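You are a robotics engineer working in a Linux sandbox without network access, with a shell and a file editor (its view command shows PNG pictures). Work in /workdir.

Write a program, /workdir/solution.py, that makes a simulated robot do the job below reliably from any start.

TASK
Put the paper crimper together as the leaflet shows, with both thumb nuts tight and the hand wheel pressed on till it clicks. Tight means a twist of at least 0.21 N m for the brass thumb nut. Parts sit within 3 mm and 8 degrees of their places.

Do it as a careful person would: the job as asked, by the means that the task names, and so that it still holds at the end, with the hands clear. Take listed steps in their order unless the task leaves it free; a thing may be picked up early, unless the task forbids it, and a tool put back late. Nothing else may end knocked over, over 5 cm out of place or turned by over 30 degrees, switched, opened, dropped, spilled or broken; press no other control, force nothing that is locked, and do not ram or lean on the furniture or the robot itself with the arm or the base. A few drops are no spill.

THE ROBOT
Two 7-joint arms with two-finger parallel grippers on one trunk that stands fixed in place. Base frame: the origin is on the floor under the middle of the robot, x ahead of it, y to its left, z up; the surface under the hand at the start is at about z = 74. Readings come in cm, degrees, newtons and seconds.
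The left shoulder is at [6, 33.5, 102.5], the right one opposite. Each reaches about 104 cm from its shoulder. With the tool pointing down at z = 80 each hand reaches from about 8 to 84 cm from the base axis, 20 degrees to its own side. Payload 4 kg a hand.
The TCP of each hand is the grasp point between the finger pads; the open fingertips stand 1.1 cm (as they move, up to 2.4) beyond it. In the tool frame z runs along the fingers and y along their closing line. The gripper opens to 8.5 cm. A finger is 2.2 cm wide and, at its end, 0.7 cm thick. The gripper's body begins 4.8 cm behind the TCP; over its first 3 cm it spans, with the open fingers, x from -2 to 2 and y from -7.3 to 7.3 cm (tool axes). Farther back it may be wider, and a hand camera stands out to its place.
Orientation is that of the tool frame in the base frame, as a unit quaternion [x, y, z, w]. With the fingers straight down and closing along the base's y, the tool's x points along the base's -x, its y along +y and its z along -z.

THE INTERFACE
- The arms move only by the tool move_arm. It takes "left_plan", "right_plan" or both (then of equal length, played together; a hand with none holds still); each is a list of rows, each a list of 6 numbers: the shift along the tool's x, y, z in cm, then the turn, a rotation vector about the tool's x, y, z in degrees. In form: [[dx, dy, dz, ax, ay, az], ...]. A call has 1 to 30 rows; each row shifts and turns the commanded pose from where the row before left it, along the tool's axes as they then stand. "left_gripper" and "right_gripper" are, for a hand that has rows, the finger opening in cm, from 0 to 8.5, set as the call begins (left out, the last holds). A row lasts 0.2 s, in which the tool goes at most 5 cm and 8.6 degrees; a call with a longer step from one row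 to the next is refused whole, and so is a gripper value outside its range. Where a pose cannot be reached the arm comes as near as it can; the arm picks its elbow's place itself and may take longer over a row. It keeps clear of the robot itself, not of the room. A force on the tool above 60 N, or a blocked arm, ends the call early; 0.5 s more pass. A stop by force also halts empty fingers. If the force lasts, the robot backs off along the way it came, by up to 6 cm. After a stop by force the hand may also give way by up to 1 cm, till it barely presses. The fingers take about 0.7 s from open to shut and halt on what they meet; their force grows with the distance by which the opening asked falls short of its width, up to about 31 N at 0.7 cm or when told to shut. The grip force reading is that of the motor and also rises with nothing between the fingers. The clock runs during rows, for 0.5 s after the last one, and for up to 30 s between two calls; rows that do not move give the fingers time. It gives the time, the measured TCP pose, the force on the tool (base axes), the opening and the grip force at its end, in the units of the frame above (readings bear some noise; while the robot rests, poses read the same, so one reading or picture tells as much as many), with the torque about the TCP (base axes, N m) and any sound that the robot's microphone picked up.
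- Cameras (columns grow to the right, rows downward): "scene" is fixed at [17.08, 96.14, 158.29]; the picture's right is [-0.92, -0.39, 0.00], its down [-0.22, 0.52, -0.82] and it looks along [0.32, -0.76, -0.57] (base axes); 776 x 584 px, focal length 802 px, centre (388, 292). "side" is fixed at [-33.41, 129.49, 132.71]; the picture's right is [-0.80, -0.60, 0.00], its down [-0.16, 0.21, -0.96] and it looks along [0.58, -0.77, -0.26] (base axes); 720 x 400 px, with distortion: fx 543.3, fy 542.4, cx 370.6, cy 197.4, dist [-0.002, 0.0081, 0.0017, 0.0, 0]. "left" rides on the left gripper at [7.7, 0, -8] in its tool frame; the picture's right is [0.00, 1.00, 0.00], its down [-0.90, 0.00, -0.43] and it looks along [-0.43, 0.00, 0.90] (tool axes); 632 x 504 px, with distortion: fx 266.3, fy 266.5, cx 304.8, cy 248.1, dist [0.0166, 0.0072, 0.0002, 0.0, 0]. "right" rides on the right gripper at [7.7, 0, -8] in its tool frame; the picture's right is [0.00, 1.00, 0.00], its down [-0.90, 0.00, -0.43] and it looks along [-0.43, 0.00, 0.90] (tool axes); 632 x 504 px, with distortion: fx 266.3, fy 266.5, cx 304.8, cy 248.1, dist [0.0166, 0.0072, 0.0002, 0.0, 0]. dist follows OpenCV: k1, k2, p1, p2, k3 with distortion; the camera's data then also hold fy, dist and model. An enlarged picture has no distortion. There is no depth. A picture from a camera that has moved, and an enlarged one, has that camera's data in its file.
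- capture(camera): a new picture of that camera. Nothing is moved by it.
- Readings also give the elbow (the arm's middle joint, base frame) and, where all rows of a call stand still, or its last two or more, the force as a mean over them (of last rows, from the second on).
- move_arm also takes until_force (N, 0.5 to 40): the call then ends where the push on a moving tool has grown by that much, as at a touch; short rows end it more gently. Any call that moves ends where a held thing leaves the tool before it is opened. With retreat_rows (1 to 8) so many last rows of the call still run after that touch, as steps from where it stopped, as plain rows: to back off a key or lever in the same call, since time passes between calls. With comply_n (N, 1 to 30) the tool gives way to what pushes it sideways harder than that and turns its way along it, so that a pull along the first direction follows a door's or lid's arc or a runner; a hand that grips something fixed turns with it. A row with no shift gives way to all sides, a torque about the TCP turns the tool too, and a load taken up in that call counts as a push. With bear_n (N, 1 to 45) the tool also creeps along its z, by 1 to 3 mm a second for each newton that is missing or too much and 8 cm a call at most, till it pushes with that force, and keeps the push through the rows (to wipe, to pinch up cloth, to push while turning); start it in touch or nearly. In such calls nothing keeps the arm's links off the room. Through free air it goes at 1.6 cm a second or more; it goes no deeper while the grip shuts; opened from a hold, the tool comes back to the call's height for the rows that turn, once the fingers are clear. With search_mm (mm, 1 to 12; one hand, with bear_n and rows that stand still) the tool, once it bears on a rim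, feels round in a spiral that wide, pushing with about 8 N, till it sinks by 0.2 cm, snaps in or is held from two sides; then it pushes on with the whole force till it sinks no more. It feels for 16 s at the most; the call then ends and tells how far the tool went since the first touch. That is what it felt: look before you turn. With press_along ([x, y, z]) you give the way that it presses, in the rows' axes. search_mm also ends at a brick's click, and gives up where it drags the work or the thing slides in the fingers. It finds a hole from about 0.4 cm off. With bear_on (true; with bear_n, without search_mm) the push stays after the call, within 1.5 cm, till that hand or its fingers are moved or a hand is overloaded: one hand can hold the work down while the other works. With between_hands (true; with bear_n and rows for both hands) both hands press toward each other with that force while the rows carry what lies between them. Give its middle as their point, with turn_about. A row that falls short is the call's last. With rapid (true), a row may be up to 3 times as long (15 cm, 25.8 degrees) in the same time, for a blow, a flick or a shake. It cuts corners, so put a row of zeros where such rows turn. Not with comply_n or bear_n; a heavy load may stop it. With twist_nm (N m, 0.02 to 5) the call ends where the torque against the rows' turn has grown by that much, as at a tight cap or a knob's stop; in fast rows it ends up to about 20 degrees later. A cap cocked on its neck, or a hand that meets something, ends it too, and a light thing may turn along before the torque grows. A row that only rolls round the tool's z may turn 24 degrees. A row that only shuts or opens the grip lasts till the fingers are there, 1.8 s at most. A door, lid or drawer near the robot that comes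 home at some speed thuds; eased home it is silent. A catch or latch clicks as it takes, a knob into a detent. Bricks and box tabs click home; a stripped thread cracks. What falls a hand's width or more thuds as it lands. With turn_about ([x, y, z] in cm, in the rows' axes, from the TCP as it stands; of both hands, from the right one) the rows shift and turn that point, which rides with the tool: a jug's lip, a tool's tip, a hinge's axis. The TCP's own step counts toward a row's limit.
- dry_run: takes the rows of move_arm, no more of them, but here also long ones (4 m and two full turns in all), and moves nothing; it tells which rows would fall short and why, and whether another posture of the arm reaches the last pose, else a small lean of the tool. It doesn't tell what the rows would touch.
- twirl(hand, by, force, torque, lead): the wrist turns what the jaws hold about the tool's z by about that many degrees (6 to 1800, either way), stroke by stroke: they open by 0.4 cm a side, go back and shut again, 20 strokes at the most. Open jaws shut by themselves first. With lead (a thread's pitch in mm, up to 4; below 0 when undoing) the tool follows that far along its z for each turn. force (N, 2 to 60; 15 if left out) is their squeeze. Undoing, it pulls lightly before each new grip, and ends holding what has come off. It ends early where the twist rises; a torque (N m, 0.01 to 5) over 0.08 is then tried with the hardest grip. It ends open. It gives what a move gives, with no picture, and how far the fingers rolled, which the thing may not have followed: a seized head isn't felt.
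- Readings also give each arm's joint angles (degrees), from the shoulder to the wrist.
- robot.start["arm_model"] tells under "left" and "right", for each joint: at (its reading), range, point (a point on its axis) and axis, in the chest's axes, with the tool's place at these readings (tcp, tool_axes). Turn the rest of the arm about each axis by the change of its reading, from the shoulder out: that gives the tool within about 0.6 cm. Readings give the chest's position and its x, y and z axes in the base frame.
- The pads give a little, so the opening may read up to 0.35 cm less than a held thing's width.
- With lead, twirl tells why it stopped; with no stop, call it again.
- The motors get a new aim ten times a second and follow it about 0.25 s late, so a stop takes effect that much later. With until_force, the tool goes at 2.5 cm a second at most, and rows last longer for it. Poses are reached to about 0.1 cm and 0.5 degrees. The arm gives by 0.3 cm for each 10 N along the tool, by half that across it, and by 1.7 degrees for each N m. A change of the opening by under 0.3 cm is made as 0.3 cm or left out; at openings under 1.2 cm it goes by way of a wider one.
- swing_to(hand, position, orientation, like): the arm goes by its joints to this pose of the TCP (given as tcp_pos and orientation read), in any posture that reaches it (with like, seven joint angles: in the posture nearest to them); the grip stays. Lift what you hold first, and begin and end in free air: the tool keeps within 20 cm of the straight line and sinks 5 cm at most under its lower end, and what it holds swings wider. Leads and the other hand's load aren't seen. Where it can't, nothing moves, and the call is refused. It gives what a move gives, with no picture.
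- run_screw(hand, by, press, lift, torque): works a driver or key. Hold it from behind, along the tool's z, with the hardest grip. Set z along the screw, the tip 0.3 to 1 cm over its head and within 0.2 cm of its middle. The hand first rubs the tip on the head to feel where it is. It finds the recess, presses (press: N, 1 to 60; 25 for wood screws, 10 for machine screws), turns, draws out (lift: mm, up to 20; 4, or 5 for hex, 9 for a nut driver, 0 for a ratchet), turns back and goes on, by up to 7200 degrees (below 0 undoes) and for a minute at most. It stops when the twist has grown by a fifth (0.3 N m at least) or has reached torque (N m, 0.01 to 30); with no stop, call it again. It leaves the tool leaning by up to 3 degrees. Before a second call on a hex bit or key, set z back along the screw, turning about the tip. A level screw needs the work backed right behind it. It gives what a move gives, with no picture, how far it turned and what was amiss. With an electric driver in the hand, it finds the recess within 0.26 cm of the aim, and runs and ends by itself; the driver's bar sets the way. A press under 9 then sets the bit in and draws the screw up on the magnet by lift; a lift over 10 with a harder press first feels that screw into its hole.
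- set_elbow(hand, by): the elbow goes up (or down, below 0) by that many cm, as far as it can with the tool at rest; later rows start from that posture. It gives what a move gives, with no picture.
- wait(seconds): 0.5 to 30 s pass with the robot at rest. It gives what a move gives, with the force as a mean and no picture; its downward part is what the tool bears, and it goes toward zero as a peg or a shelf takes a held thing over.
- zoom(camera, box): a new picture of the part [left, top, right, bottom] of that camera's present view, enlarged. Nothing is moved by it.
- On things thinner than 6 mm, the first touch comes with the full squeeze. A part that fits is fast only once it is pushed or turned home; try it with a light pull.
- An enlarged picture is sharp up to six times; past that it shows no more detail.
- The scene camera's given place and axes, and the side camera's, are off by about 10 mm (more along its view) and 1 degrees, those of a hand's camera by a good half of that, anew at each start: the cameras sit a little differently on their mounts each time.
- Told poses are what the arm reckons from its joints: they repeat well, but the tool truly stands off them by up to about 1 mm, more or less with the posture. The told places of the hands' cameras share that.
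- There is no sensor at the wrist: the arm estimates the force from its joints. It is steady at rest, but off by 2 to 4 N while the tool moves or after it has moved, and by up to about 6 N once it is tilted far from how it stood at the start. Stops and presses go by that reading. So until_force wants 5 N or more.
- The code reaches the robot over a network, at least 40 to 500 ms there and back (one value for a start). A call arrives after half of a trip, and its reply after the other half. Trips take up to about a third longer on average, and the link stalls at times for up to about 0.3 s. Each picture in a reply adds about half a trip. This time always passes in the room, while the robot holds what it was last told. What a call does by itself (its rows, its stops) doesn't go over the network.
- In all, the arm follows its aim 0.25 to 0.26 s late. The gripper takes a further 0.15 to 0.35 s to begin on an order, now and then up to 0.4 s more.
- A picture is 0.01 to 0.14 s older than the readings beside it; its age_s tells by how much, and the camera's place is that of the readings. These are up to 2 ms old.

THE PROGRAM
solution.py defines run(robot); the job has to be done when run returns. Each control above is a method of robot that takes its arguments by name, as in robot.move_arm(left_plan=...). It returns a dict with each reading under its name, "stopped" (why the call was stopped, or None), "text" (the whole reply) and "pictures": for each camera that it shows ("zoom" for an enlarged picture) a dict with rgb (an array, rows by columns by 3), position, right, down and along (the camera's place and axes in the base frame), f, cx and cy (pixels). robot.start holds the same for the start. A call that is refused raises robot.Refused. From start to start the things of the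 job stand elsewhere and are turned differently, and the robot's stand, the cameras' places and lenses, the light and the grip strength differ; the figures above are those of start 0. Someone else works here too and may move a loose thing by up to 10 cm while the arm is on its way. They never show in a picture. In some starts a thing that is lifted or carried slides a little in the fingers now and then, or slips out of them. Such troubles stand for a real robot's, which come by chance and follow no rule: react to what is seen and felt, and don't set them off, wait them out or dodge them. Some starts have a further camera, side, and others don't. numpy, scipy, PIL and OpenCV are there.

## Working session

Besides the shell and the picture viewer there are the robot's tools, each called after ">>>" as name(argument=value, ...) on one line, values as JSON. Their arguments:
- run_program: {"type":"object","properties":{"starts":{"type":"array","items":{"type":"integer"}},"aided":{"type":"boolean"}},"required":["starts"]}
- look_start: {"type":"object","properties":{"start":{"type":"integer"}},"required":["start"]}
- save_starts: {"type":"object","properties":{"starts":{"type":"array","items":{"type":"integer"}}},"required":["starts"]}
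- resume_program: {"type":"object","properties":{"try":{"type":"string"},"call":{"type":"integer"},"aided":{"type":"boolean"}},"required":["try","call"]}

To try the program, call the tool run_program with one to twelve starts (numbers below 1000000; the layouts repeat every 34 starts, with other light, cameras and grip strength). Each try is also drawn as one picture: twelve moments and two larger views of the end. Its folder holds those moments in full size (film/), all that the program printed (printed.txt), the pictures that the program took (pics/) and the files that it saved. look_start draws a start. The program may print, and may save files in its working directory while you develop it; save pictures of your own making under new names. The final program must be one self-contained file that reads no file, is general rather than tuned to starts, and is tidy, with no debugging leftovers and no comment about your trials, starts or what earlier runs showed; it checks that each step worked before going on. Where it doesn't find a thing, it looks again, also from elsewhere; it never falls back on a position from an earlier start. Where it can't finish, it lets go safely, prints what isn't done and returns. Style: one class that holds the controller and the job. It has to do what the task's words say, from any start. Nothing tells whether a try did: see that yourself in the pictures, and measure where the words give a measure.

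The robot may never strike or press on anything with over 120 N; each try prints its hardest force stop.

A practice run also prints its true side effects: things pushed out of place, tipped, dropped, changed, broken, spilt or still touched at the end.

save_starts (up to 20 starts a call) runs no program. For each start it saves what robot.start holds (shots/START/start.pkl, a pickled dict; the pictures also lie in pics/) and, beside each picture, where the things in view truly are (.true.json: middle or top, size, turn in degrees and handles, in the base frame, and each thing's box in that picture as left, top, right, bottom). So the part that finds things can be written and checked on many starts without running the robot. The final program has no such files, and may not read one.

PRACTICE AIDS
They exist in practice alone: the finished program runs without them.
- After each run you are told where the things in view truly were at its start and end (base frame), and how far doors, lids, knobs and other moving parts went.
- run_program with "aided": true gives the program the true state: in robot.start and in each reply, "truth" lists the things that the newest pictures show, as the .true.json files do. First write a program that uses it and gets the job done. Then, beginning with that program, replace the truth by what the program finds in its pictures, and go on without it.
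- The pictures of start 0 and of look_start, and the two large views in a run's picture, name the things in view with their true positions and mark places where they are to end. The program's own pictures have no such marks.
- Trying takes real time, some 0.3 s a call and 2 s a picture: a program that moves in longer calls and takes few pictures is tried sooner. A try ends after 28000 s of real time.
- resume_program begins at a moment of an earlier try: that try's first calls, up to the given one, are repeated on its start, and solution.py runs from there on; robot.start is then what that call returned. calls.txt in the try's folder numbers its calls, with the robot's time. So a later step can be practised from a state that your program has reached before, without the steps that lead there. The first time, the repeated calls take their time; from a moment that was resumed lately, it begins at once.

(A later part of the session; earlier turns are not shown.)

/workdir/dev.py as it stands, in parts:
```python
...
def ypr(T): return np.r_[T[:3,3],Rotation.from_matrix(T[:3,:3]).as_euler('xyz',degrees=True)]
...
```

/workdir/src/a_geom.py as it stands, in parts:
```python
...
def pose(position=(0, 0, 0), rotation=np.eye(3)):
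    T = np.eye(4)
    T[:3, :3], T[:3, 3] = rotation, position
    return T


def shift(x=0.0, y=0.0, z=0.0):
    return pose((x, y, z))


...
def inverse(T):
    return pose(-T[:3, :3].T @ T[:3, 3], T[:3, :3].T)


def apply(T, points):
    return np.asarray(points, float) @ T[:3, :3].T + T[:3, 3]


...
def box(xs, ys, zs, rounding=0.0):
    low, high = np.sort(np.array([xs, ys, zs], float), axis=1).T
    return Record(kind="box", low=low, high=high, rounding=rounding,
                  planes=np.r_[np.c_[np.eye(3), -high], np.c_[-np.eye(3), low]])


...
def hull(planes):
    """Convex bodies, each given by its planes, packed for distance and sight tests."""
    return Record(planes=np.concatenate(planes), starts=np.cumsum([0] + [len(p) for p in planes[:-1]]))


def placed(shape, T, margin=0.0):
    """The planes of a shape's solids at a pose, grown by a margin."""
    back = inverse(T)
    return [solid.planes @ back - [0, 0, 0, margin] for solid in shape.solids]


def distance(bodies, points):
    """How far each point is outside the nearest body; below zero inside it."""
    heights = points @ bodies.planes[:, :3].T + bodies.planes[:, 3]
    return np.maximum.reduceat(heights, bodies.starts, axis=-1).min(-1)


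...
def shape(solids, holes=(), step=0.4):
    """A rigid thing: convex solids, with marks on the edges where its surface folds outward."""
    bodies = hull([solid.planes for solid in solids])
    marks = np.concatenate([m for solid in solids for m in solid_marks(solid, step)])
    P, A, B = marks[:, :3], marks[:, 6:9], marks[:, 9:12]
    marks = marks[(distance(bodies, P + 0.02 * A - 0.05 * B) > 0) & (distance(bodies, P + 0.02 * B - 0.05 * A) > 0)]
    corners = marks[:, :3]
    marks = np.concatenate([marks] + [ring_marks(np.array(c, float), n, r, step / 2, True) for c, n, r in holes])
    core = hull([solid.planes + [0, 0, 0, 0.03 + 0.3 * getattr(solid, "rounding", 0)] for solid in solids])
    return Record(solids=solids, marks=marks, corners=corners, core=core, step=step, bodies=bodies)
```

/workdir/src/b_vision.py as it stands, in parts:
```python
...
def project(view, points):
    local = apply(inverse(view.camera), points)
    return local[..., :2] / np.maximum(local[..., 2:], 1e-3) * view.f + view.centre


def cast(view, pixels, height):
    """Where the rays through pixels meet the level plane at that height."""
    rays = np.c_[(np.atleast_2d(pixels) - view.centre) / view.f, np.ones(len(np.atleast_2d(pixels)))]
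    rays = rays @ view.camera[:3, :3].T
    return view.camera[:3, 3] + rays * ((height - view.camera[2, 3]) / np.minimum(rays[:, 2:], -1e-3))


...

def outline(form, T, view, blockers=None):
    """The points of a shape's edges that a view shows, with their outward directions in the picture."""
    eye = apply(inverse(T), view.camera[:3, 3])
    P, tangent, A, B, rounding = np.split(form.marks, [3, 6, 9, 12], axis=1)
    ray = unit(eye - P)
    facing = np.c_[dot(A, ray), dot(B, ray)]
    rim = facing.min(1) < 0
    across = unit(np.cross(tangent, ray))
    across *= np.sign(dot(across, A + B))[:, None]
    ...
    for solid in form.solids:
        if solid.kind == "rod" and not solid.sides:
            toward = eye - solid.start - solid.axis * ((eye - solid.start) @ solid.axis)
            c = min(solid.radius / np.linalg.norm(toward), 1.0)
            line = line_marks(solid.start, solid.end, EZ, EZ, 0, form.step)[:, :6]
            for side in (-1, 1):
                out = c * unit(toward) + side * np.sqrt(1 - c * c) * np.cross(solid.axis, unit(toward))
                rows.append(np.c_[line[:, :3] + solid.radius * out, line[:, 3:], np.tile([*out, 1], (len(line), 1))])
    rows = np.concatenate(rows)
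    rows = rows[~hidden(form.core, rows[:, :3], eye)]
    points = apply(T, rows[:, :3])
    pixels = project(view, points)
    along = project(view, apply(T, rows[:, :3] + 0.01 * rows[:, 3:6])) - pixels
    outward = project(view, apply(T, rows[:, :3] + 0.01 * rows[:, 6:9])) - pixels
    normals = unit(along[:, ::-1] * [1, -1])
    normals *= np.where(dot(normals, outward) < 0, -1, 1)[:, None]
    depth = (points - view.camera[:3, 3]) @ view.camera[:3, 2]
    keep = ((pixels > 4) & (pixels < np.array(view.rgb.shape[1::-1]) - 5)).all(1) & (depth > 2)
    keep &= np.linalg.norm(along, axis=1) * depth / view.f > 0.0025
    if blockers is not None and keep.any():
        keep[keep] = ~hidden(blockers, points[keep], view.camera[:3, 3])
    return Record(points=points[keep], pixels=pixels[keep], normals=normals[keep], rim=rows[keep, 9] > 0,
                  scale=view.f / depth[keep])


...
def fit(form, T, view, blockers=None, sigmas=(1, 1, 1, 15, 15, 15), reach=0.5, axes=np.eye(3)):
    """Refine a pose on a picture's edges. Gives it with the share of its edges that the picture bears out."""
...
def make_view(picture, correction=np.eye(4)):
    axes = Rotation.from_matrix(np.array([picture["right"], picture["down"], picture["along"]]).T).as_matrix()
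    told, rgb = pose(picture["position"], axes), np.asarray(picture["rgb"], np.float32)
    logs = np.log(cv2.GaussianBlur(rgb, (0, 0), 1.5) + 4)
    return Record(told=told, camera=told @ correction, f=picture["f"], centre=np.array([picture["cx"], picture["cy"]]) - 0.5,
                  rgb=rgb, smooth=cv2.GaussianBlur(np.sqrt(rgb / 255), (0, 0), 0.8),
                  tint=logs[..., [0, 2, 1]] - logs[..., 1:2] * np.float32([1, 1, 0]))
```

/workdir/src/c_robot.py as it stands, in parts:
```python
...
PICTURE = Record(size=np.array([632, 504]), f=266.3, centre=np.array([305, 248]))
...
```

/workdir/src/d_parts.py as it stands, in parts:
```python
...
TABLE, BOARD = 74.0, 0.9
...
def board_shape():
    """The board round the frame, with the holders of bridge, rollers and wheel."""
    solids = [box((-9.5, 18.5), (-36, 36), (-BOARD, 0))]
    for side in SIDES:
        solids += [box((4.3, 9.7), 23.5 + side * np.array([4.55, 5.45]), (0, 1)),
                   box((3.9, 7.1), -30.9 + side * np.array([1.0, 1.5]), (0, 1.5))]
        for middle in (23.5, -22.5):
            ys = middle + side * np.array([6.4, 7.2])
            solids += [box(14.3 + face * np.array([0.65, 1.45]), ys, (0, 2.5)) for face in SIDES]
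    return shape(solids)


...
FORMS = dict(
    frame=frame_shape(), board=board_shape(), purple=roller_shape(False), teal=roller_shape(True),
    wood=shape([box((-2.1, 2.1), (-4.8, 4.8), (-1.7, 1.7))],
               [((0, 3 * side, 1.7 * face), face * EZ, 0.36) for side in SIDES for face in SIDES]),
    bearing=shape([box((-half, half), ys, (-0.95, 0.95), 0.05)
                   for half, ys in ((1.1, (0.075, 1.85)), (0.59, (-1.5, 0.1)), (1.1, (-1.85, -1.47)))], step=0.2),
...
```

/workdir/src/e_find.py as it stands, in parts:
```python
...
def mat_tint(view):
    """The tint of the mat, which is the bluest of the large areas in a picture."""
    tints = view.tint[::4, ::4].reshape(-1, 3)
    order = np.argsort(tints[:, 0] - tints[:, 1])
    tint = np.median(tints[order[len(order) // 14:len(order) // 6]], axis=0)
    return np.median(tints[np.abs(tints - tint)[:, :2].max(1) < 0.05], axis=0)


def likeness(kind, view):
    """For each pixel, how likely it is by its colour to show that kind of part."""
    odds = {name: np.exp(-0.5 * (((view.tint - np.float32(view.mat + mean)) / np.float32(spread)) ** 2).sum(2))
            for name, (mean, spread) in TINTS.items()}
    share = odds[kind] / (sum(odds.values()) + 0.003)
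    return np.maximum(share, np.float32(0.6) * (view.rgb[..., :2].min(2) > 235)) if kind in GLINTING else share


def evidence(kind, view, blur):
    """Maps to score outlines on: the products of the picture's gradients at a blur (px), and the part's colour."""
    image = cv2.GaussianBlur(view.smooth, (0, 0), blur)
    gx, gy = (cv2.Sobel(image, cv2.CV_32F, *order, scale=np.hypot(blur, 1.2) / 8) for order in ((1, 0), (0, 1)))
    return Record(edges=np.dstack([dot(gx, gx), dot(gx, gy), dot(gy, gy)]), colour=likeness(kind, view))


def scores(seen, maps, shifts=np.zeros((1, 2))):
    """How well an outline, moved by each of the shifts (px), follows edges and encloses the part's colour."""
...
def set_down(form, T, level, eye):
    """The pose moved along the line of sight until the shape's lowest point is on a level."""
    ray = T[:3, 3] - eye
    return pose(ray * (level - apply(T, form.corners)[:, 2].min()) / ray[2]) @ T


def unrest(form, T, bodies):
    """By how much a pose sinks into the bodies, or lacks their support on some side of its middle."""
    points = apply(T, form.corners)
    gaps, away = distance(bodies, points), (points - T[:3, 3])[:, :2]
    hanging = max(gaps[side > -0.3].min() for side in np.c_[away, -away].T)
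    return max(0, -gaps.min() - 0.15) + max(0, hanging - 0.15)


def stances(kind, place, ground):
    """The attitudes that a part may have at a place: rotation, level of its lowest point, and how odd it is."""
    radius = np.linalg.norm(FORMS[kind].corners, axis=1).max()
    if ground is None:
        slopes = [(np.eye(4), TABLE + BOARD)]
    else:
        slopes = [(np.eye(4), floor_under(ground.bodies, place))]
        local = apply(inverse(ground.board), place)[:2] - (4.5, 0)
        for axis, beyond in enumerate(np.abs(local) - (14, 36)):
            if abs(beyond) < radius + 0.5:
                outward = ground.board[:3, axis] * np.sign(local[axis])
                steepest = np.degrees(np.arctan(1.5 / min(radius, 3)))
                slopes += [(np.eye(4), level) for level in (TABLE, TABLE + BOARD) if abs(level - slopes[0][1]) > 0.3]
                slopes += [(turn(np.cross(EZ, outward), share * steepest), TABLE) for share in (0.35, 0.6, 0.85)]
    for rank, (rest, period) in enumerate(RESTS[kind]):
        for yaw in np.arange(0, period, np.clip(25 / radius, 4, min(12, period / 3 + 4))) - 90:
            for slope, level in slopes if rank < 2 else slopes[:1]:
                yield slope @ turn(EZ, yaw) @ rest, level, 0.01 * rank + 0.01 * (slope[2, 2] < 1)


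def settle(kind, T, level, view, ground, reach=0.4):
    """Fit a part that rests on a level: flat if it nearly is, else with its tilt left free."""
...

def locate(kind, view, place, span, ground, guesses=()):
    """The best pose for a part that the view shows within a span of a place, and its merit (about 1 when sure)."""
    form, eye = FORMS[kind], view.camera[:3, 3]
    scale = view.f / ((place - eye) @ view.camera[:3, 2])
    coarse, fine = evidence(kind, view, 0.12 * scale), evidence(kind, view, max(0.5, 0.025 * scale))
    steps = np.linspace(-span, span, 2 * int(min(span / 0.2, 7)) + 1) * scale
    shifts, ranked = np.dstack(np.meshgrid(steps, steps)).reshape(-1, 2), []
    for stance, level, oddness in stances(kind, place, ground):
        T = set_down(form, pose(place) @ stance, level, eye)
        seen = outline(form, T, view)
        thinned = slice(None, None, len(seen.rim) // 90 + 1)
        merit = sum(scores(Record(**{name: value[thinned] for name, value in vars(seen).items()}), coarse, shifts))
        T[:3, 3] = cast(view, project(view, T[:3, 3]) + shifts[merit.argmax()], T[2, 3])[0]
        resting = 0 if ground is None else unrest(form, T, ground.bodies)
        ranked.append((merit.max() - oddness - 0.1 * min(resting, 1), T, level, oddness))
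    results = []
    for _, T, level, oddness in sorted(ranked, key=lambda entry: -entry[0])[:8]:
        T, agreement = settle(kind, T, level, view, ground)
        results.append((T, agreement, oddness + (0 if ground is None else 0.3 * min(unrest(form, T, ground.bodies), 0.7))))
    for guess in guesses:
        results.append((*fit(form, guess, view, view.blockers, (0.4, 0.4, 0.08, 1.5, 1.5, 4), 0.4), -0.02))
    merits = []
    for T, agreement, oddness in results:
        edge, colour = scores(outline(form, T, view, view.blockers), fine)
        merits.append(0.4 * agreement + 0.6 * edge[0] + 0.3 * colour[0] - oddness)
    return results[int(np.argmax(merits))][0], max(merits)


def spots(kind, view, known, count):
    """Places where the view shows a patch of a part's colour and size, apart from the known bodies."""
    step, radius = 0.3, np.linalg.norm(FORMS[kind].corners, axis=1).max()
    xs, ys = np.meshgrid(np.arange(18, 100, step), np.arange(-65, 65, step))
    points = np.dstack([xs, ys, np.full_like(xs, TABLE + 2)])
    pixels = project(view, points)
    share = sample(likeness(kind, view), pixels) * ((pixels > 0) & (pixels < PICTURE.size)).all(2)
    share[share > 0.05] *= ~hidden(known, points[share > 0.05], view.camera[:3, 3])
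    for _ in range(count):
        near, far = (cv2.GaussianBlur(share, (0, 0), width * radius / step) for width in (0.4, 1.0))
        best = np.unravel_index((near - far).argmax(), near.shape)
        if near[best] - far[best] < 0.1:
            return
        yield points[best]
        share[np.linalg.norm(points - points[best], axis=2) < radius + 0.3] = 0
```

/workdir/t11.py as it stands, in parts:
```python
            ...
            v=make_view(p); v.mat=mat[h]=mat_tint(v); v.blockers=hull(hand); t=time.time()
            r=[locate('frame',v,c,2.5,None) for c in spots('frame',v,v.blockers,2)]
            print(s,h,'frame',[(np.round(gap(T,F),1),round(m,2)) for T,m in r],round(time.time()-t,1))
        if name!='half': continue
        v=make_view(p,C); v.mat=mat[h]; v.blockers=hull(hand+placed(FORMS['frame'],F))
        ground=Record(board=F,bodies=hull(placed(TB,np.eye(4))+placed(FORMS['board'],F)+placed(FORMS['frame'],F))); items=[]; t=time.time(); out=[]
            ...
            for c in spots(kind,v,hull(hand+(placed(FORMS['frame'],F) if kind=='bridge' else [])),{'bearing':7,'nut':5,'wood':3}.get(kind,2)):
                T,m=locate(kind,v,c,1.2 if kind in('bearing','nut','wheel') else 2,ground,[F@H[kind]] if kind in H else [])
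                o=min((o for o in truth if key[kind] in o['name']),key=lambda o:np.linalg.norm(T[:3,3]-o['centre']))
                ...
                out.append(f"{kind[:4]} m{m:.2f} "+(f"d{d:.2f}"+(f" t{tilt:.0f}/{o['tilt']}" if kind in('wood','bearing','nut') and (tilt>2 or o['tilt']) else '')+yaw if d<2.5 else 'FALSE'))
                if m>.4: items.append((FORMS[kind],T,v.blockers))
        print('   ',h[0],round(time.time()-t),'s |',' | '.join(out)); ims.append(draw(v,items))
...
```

```bash
cd /workdir && export OMP_NUM_THREADS=1 OPENBLAS_NUM_THREADS=1; (python3 t11.py 1 2 3 5 > o1.txt &  python3 t11.py 8 12 14 15 17 > o2.txt; wait); cat o1.txt o2.txt | sed -E 's/ \| [a-z]+ m0\.[0-6][0-9] FALSE//g; s/np.float64//g; s/array//g'
```

```text
1 left frame [(([0.9, 0.3]), (0.93))] 1.0
    l 13 s | wood m1.11 d0.15 t15/15 | purp m0.97 d0.13 | bear m1.01 d0.13 y-1 | bear m1.13 d0.13 y-0 | bear m0.92 d0.08 t90/90 y1 | bear m0.88 d0.12 y-0 | bear m0.55 d1.82 t90/0 y28 | brid m1.17 d0.02 | nut m0.88 FALSE
1 right frame [(([0.7, 0.4]), (0.92))] 1.0
    r 8 s | wood m1.03 d0.07 | teal m0.98 d1.08 | nut m1.10 d0.12 | nut m1.04 d0.05 | whee m1.10 d0.12
2 left frame [(([0.8, 0.4]), (0.96))] 0.9
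    l 9 s | wood m1.01 d0.08 | purp m0.99 d0.32 | bear m1.06 d0.15 y-0 | bear m0.93 d0.34 t22/21 y1 | bear m1.07 d0.07 y-0 | bear m0.95 d0.19 y0 | brid m1.22 d0.11 | nut m0.71 FALSE | nut m1.23 d0.90 t89/0
2 right frame [(([0.2, 0.6]), (0.98))] 1.0
    r 8 s | wood m1.09 d0.07 | teal m1.02 d1.03 | nut m1.19 d0.95 | nut m1.20 d0.50 t5/0 | whee m1.11 d0.12
3 left frame [(([0.9, 0.9]), (0.96))] 1.0
    l 9 s | wood m0.98 d0.13 | purp m0.98 d0.11 | bear m1.08 d0.06 y-1 | bear m0.97 d0.09 y0 | bear m0.95 d0.34 t28/29 y-0 | bear m0.98 d0.10 y0 | brid m1.18 d0.07
3 right frame [(([0.5, 0.7]), (0.97))] 1.0
    r 10 s | wood m1.04 d0.07 | teal m0.99 d1.13 | nut m1.09 d0.39 t5/0 | nut m1.12 d0.20 | whee m1.08 d0.05
5 left frame [(([0.8, 0.8]), (0.94))] 0.9
    l 9 s | wood m1.12 d0.09 t10/10 | purp m1.01 d0.22 | bear m1.11 d0.08 y-0 | bear m1.17 d0.12 t30/29 y-0 | bear m0.90 d0.07 t90/90 y0 | bear m1.06 d0.06 y-0 | brid m1.17 d0.05
5 right frame [(([0.4, 1.1]), (0.97))] 0.9
    r 8 s | wood m1.10 d0.06 | teal m1.00 d1.20 | nut m1.27 d0.16 | nut m1.20 d0.05 | whee m1.11 d0.11
8 left frame [(([1. , 0.6]), (0.95))] 1.0
    l 9 s | wood m1.02 d0.46 t13/10 | purp m0.97 d0.12 | bear m1.06 d0.11 y-1 | bear m0.98 d0.05 y0 | bear m0.94 d0.10 t18/16 y-2 | brid m1.06 d0.05
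8 right frame [(([0.8, 0.6]), (0.95))] 1.0
    r 10 s | wood m1.10 d0.08 | teal m0.97 d1.07 | bear m1.03 d0.07 y0 | nut m1.17 d0.16 | nut m1.03 d0.15 | whee m1.10 d0.11
12 left frame [(([0.8, 0.8]), (0.87)), (([27.7,  3.6]), (0.36))] 1.7
    l 8 s | wood m0.95 d0.09 | purp m0.96 d0.08 | bear m1.06 d0.12 y-0 | bear m0.88 d0.14 y-0 | bear m0.82 d1.77 t90/20 y-21 | brid m1.11 d0.10
12 right frame [(([1.1, 0.8]), (0.89)), (([27.7,  2. ]), (0.43))] 2.0
    r 9 s | wood m0.80 FALSE | teal m1.01 d1.16 | bear m0.98 d0.15 y-1 | nut m1.16 d0.16 | nut m1.07 d0.04 t14/15 | whee m1.10 d0.09
14 left frame [(([0.7, 0.7]), (0.88))] 0.9
    l 10 s | wood m1.00 d0.31 t9/8 | purp m0.97 d0.34 | bear m0.96 d0.08 y0 | bear m1.03 d0.16 y1 | bear m1.06 d0.10 y0 | bear m0.86 d0.22 t17/16 y2 | bear m0.52 d2.34 t90/0 | brid m1.21 d0.11
14 right frame [(([0.6, 0.2]), (0.93))] 1.0
    r 11 s | wood m1.07 d0.04 | teal m0.97 d1.08 | brid m0.76 FALSE | nut m1.19 d0.89 | nut m1.13 d0.42 t7/0 | nut m1.03 FALSE | whee m1.17 d0.09
15 left frame [(([1.1, 0.7]), (0.98)), (([21.6, 90.2]), (0.27))] 1.9
    l 11 s | wood m1.05 d0.08 t11/10 | purp m1.00 d0.13 | bear m1.09 d0.03 y-1 | bear m1.11 d0.07 y0 | bear m1.11 d0.06 y-0 | bear m0.83 d0.23 t12/90 y-2 | brid m1.15 d0.08 | brid m1.15 d0.08 | nut m1.13 FALSE
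15 right frame [(([2.3, 2.2]), (0.4))] 1.1
    r 10 s | wood m1.10 d0.08 t9/9 | teal m1.01 d1.06 | brid m0.76 FALSE | nut m1.21 d0.92 | nut m1.16 d0.24 t7/0 | whee m1.10 d0.05
17 left frame [(([1. , 0.2]), (0.97))] 0.9
    l 9 s | wood m1.07 d0.13 t9/8 | purp m1.00 d0.24 | bear m1.05 d0.11 y1 | bear m1.10 d0.18 y1 | bear m1.07 d0.21 y1 | brid m1.15 d0.16
17 right frame [(([1.1, 0.8]), (1.01)), (([23.9,  1.1]), (0.43))] 1.9
    r 11 s | wood m1.22 FALSE | teal m1.02 d1.15 | brid m0.98 FALSE | nut m1.20 d0.19 | nut m1.18 d0.08 | whee m1.13 d0.09
```

```bash
cd /workdir && export OMP_NUM_THREADS=1 OPENBLAS_NUM_THREADS=1; sed -i 's/if m>.4: items/if m>.7: items/' t11.py; python3 t11.py 2 12 14 15 17 >/dev/null
```

```text
(no output)
```

View /workdir/v/a.png

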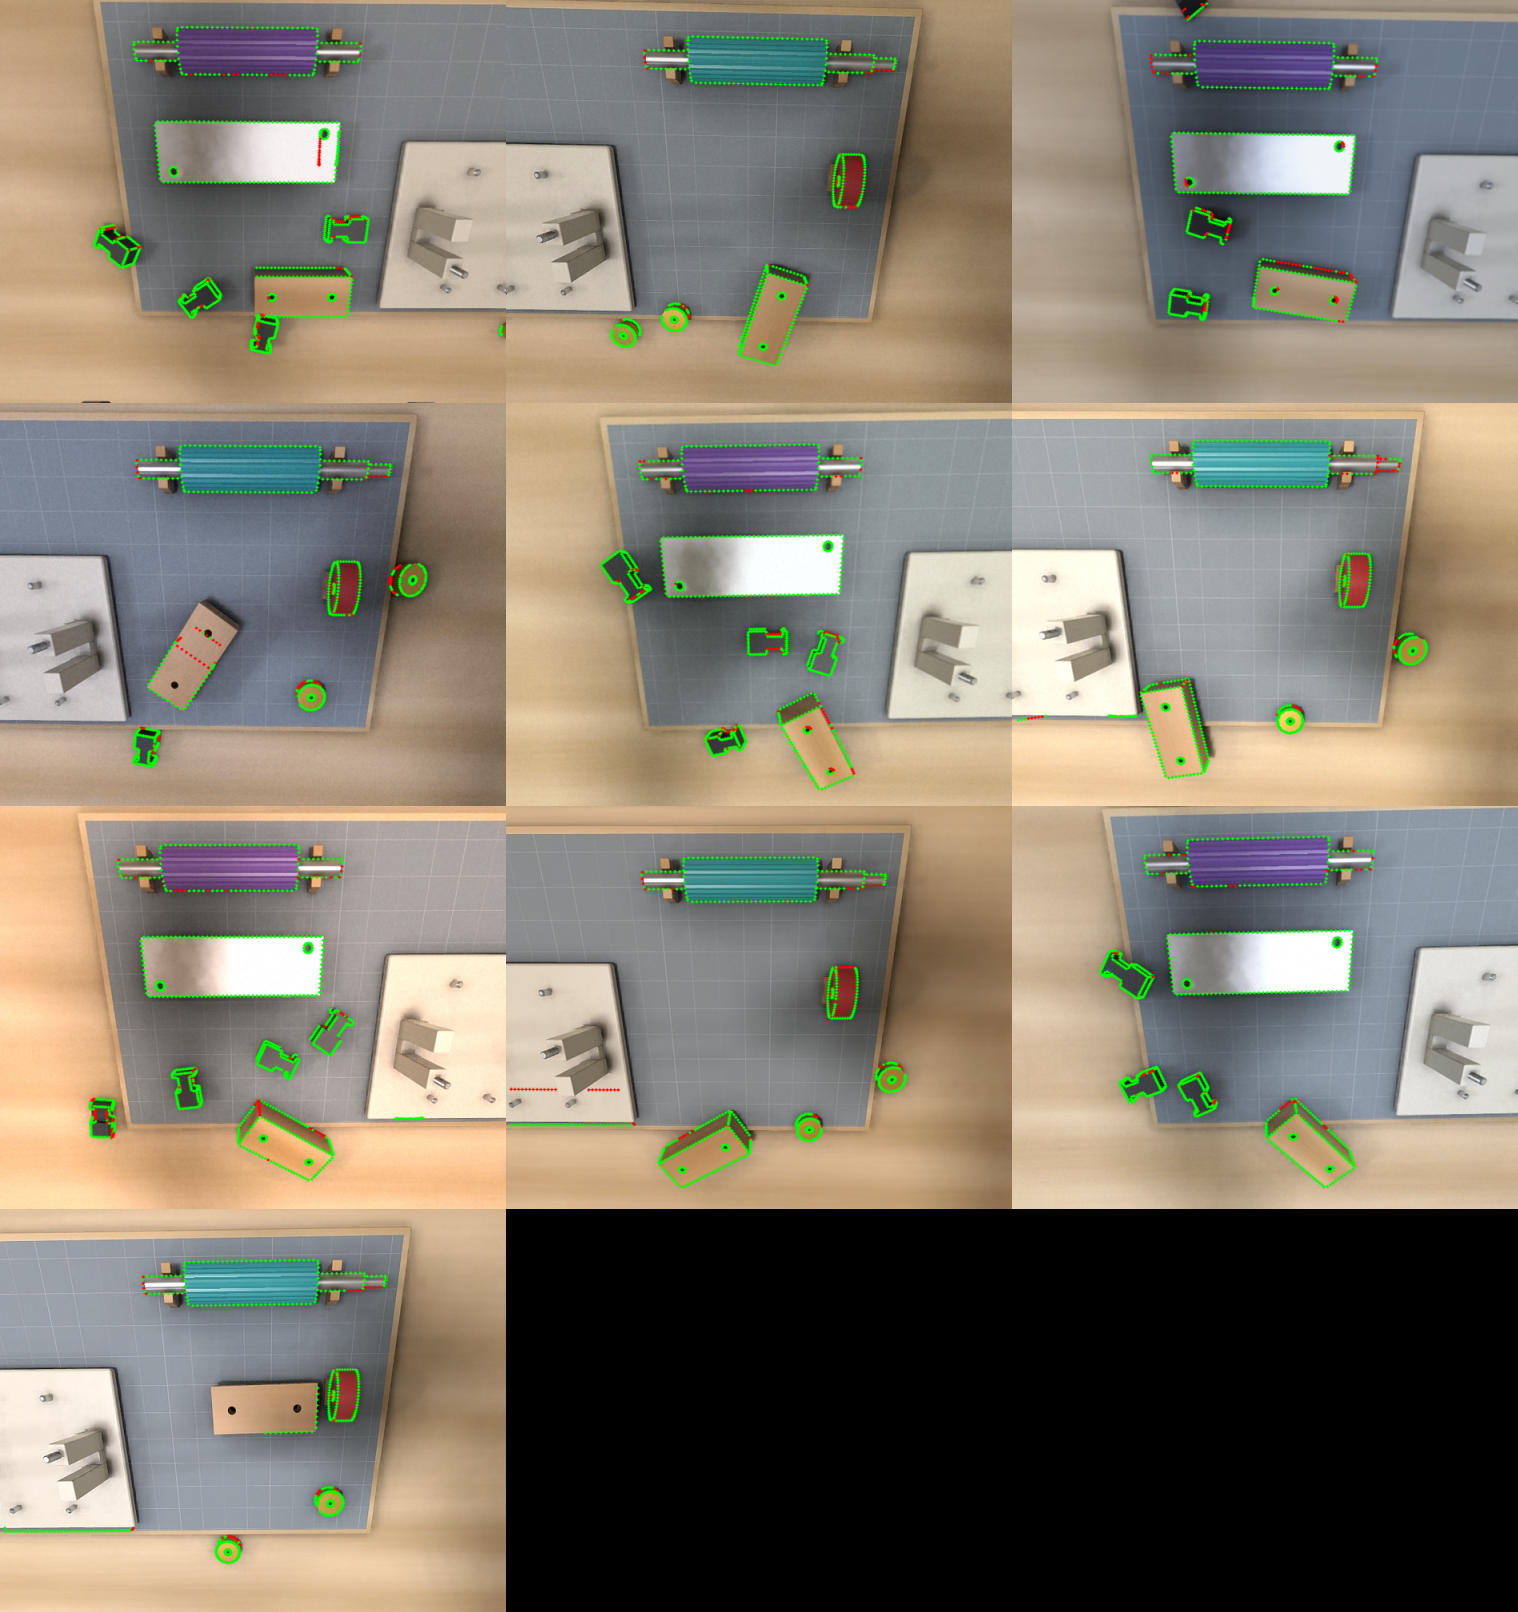

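```bash
cd /workdir && export OMP_NUM_THREADS=1 OPENBLAS_NUM_THREADS=1; cat > t12.py <<'E'
from dev import *
cal=pickle.load(open('cal008.pkl','rb'))
TB=Record(solids=[box((0,200),(-200,200),(60,74))])
s,h=2,'right'
log=pickle.load(open(f'runs/008_start{s}/log.pkl','rb')); C,F=cal[s,h]
_,_,tool,p=log[10]; v=make_view(p,C); v.mat=mat_tint(v); v.blockers=None
ground=Record(board=F,bodies=hull(placed(TB,np.eye(4))+placed(FORMS['board'],F)+placed(FORMS['frame'],F)))
for c in ([48.2,.9,74.75],[50.7,-5.3,75.65]):
  for dz in(0,.9):
    T,a=settle('nut',shift(*c),c[2]-.75+dz,v,ground); print(ypr(T),a,unrest(FORMS['nut'],T,ground.bodies))
  print(ypr(locate('nut',v,np.array(c),1.2,ground)[0]))
E
python3 t12.py
```

```text
[48.267  1.052 74.762 -0.107 -0.037  2.41 ] 0.8602150678634644 0
[48.702  0.683 75.655 -0.166 -0.068  8.62 ] 0.9569892287254333 0.7509932080359988
[ 48.407   0.88   75.045  -0.715  -5.805 -81.629]
[50.717 -5.129 75.651 -0.054 -0.018 -1.502] 0.8539325594902039 0
[51.093 -5.371 76.545 -0.17  -0.079 -2.853] 0.8651685118675232 0.6392838420447816
[ 50.321  -4.894  74.753  -0.042   0.1   -66.483]
```

```bash
cd /workdir && export OMP_NUM_THREADS=1 OPENBLAS_NUM_THREADS=1; python3 - <<'E'
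s=open('src/e_find.py').read()
s=s.replace('''    share = odds[kind] / (sum(odds.values()) + 0.003)
''','''    if kind == "wood":
        odds["wood"], odds["table"] = odds["wood"] + odds["table"] * view.on_mat, odds["table"] * (1 - view.on_mat)
    share = odds[kind] / (sum(odds.values()) + 0.003)
''')
s=s.replace('''def likeness(kind, view):''','''def mat_mask(view, board):
    """Which pixels have the mat behind them."""
    pixels = np.dstack(np.meshgrid(*(np.arange(2, n, 4) for n in PICTURE.size)))
    local = apply(inverse(board), cast(view, pixels.reshape(-1, 2), board[2, 3]))
    inside = (np.abs(local[:, :2] - (4.5, 0)) < (12.8, 34.8)).all(1).reshape(pixels.shape[:2])
    return cv2.resize(inside.astype(np.float32), view.rgb.shape[1::-1])


def likeness(kind, view):''')
s=s.replace("return max(0, -gaps.min() - 0.15) + max(0, hanging - 0.15)","return min(max(0, -gaps.min() - 0.1) + max(0, hanging - 0.1), 0.7)")
a=s.index('def locate('); b=s.index('def spots(')
s=s[:a]+'''def merit(kind, T, agreement, view, maps):
    """How sure a fitted pose is: about 1 for a part that is there, and less where little of it is in sight."""
    seen = outline(FORMS[kind], T, view, view.blockers)
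    edge, colour = scores(seen, maps)
    return (0.4 * agreement + 0.6 * edge[0] + 0.3 * colour[0]) * min(1, 0.3 + seen.share)


def locate(kind, view, place, ground, guesses=(), span=None):
    """The best pose for a part that the view shows within a span of a place, and its merit."""
    form, eye = FORMS[kind], view.camera[:3, 3]
    scale, span = view.f / ((place - eye) @ view.camera[:3, 2]), span or min(0.55 * form.radius, 4.5)
    steps = np.linspace(-span, span, 2 * int(min(span / 0.2, 9)) + 1) * scale
    coarse, fine = evidence(kind, view, 0.55 * (steps[1] - steps[0])), evidence(kind, view, max(0.5, 0.025 * scale))
    shifts, ranked = np.dstack(np.meshgrid(steps, steps)).reshape(-1, 2), []
    for stance, level, oddness in stances(kind, place, ground):
        T = set_down(form, pose(place) @ stance, level, eye)
        seen = outline(form, T, view, most=80)
        score = sum(scores(seen, coarse, shifts)) * min(1, 0.3 + seen.share)
        T[:3, 3] = cast(view, project(view, T[:3, 3]) + shifts[score.argmax()], T[2, 3])[0]
        ranked.append((score.max() - oddness - 0.3 * unrest(form, T, ground), T, level, oddness))
    results = []
    for _, T, level, oddness in sorted(ranked, key=lambda entry: -entry[0])[:8]:
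        T, agreement = settle(kind, T, level, view, ground)
        results.append((T, merit(kind, T, agreement, view, fine) - oddness - 0.5 * unrest(form, T, ground)))
    for guess in guesses:
        T, agreement = fit(form, guess, view, view.blockers, (0.4, 0.4, 0.08, 1.5, 1.5, 4), 0.4)
        results.append((T, merit(kind, T, agreement, view, fine) + 0.02))
    return max(results, key=lambda result: result[1])


'''+s[b:]
s=s.replace('''def unrest(form, T, bodies):
    """By how much a pose sinks into the bodies, or lacks their support on some side of its middle."""
    points = apply(T, form.corners)
    gaps, away = distance(bodies, points)''','''def unrest(form, T, ground):
    """By how much a pose sinks into the ground, or lacks its support on some side of its middle."""
    if ground is None:
        return 0
    points = apply(T, form.corners)
    gaps, away = distance(ground.bodies, points)''')
s=s.replace("radius = np.linalg.norm(FORMS[kind].corners, axis=1).max()","radius = FORMS[kind].radius").replace("np.linalg.norm(FORMS[kind].corners, axis=1).max()","FORMS[kind].radius")
open('src/e_find.py','w').write(s)
s=open('src/a_geom.py').read()
s=s.replace("step=step, bodies=bodies)","step=step, bodies=bodies,\n                  radius=np.linalg.norm(corners, axis=1).max())")
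open('src/a_geom.py','w').write(s)
s=open('src/d_parts.py').read()
s=s.replace("(-36, 36), (-BOARD, 0))]","(-36, 36), (-3, 0))]")
open('src/d_parts.py','w').write(s)
s=open('src/b_vision.py').read()
s=s.replace("def outline(form, T, view, blockers=None):","def outline(form, T, view, blockers=None, most=2000):")
s=s.replace("""    rows = np.concatenate(rows)
""","""    rows = np.concatenate(rows)
    rows = rows[::len(rows) // most + 1]
""")
s=s.replace("scale=view.f / depth[keep])","scale=view.f / depth[keep], share=keep.sum() / max(len(keep), 1))")
open('src/b_vision.py','w').write(s)
s=open('t11.py').read()
s=s.replace("locate('frame',v,c,2.5,None)","locate('frame',v,c,None)").replace("1.2 if kind in('bearing','nut','wheel') else 2,","").replace("v.mat=mat[h]; v.blockers","v.mat=mat[h]; v.on_mat=mat_mask(v,F); v.blockers")
open('t11.py','w').write(s)
E
(python3 t11.py 0 4 18 1 2 3 > o1.txt &  python3 t11.py 5 8 12 14 15 17 > o2.txt; wait); cat o1.txt o2.txt | sed -E 's/ \| [a-z]+ m(-0\...|0\.[0-6][0-9]) FALSE//g; s/np.float64//g; s/array//g'
```

```text
0 left frame [(([1.7, 0.3]), (0.95)), (([24.4,  2.3]), (0.3))] 1.9
    l 13 s | wood m1.03 d0.13 | purp m1.02 d0.31 | bear m0.99 d0.09 y-0 | bear m0.93 d0.09 t90/90 y-1 | bear m1.04 d0.14 y0 | bear m0.92 d0.09 t19/17 y1 | brid m1.14 d0.07 | brid m1.14 d0.07 | nut m1.11 d0.19
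0 right frame [(([0.7, 0.3]), (0.93))] 0.9
    r 8 s | wood m1.15 d0.09 | teal m0.98 d1.14 | nut m1.12 d0.14 | whee m1.10 d0.04
4 left frame [(([1.4, 0.6]), (0.96))] 0.9
    l 13 s | wood m1.06 d0.31 t9/9 | purp m0.97 d0.21 | bear m1.11 d0.14 y-0 | bear m0.86 d0.12 y0 | bear m0.99 d0.11 t90/90 y0 | bear m1.17 d0.13 t24/22 y0 | brid m1.17 d0.19
4 right frame [(([1.8, 0.7]), (0.94))] 1.0
    r 10 s | wood m1.05 d0.28 t8/8 | teal m0.99 d0.99 | nut m1.19 d0.06 | nut m1.14 d0.07 | whee m1.14 d0.10
18 left frame [(([1.1, 0.6]), (0.9))] 0.9
    l 14 s | wood m0.92 d0.19 t16/17 | purp m0.98 d0.12 | bear m1.05 d0.14 y-0 | bear m1.06 d0.12 y-0 | bear m0.87 d0.13 t28/29 y-1 | bear m0.90 d0.20 t20/18 y1 | brid m1.15 d0.11 | nut m0.81 FALSE
18 right frame [(([1.6, 0.7]), (0.83))] 0.8
    r 10 s | wood m1.09 d0.14 | teal m0.98 d1.06 | nut m0.95 d0.57 t38/20 | nut m1.17 d0.16 | whee m1.09 d0.11
1 left frame [(([0.9, 0.3]), (0.93))] 0.9
    l 14 s | wood m1.09 d0.13 t15/15 | purp m0.97 d0.13 | bear m1.01 d0.13 y-1 | bear m1.13 d0.13 y-0 | bear m0.71 d0.11 t90/90 y-179 | bear m0.86 d0.12 y-0 | bear m0.57 d1.96 t90/0 y-76 | brid m1.17 d0.02 | nut m0.99 FALSE
1 right frame [(([0.7, 0.4]), (0.92))] 0.9
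    r 9 s | wood m1.11 d0.07 | teal m0.98 d1.08 | nut m1.10 d0.12 | nut m1.04 d0.05 | whee m1.10 d0.12
2 left frame [(([0.8, 0.4]), (0.96))] 1.0
    l 10 s | wood m1.12 d0.08 | purp m0.99 d0.32 | bear m1.06 d0.15 y-0 | bear m0.86 d0.34 t22/21 y1 | bear m1.08 d0.07 y-0 | bear m0.95 d0.19 y0 | brid m1.22 d0.11 | nut m0.46 d0.94 t90/0
2 right frame [(([0.2, 0.6]), (0.98))] 1.0
    r 8 s | wood m1.15 d0.10 | teal m1.02 d1.03 | nut m1.16 d0.19 | nut m1.18 d0.15 | whee m1.11 d0.12
3 left frame [(([0.9, 0.9]), (0.96))] 0.9
    l 9 s | wood m1.06 d0.13 | purp m0.98 d0.11 | bear m1.08 d0.06 y-1 | bear m0.97 d0.09 y0 | bear m0.87 d0.34 t28/29 y-0 | bear m0.98 d0.10 y0 | brid m1.18 d0.07
3 right frame [(([0.5, 0.6]), (0.98))] 1.0
    r 11 s | wood m1.09 d0.07 | teal m0.99 d1.13 | nut m1.07 d0.10 | nut m1.12 d0.20 | whee m1.08 d0.05
5 left frame [(([0.8, 0.8]), (0.94))] 1.0
    l 11 s | wood m1.13 d0.09 t10/10 | purp m0.99 d0.10 | bear m1.11 d0.08 y-0 | bear m1.15 d0.12 t30/29 y-0 | bear m0.90 d0.07 t90/90 y0 | bear m1.06 d0.06 y-0 | brid m1.17 d0.05
5 right frame [(([0.4, 1. ]), (0.97))] 0.9
    r 10 s | wood m1.15 d0.06 | teal m1.00 d1.20 | nut m1.27 d0.16 | nut m1.20 d0.05 | whee m1.11 d0.11
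8 left frame [(([1. , 0.5]), (0.93))] 0.9
    l 11 s | wood m1.03 d0.47 t13/10 | purp m0.98 d0.32 | bear m1.06 d0.11 y-1 | bear m0.93 d0.05 y0 | bear m0.95 d0.17 t18/16 y-2 | brid m1.06 d0.05
8 right frame [(([0.8, 0.6]), (0.82))] 0.9
    r 10 s | wood m1.13 d0.08 | teal m0.97 d1.07 | bear m1.03 d0.07 y0 | nut m1.18 d0.17 | nut m1.03 d0.15 | whee m1.10 d0.11
12 left frame [(([0.8, 0.8]), (0.87)), (([28. ,  2.9]), (0.26))] 1.7
    l 9 s | wood m1.07 d0.09 | purp m0.97 d0.22 | bear m1.06 d0.12 y-0 | bear m0.85 d0.14 y-0 | bear m0.48 d2.00 t90/20 | brid m1.11 d0.10 | nut m0.74 FALSE
12 right frame [(([1.1, 0.8]), (0.89)), (([27.7,  2.2]), (0.3))] 1.4
    r 8 s | wood m1.22 d0.06 | teal m1.01 d1.16 | bear m0.98 d0.15 y-1 | nut m1.16 d0.16 | nut m1.04 d0.05 t14/15 | whee m1.10 d0.09
14 left frame [(([0.7, 0.7]), (0.88))] 0.9
    l 10 s | wood m1.03 d0.31 t9/8 | purp m0.97 d0.34 | bear m0.93 d0.08 y0 | bear m1.03 d0.16 y1 | bear m1.06 d0.10 y0 | bear m0.80 d0.24 t17/16 y1 | bear m0.52 d2.34 t90/0 | brid m1.21 d0.11
14 right frame [(([0.6, 0.2]), (0.93))] 1.0
    r 11 s | wood m1.11 d0.08 | teal m0.97 d1.08 | nut m1.17 d0.15 | nut m1.10 d0.11 | nut m0.81 FALSE | whee m1.17 d0.09
15 left frame [(([1.1, 0.7]), (0.98)), (([20.5, 86.8]), (0.23))] 1.6
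    l 12 s | wood m1.06 d0.05 t11/10 | purp m1.00 d0.13 | bear m1.09 d0.03 y-1 | bear m1.11 d0.07 y0 | bear m1.11 d0.06 y-0 | bear m0.87 d0.06 t90/90 y-0 | brid m1.15 d0.08 | brid m1.15 d0.08 | nut m0.95 FALSE
15 right frame [(([1. , 0.4]), (0.96))] 0.9
    r 11 s | wood m1.08 d0.08 t9/9 | teal m1.01 d1.06 | nut m1.18 d0.17 | nut m1.18 d0.25 t8/0 | whee m1.10 d0.05
17 left frame [(([1. , 0.2]), (0.87))] 0.9
    l 11 s | wood m1.09 d0.13 t9/8 | purp m1.00 d0.24 | bear m1.05 d0.11 y1 | bear m1.10 d0.18 y1 | bear m1.07 d0.21 y1 | brid m1.15 d0.16
17 right frame [(([1.1, 0.8]), (1.01)), (([25.8,  4.7]), (0.37))] 1.8
    r 12 s | wood m1.25 d0.10 | teal m1.02 d1.15 | nut m1.20 d0.19 | nut m1.18 d0.08 | whee m1.13 d0.09
```

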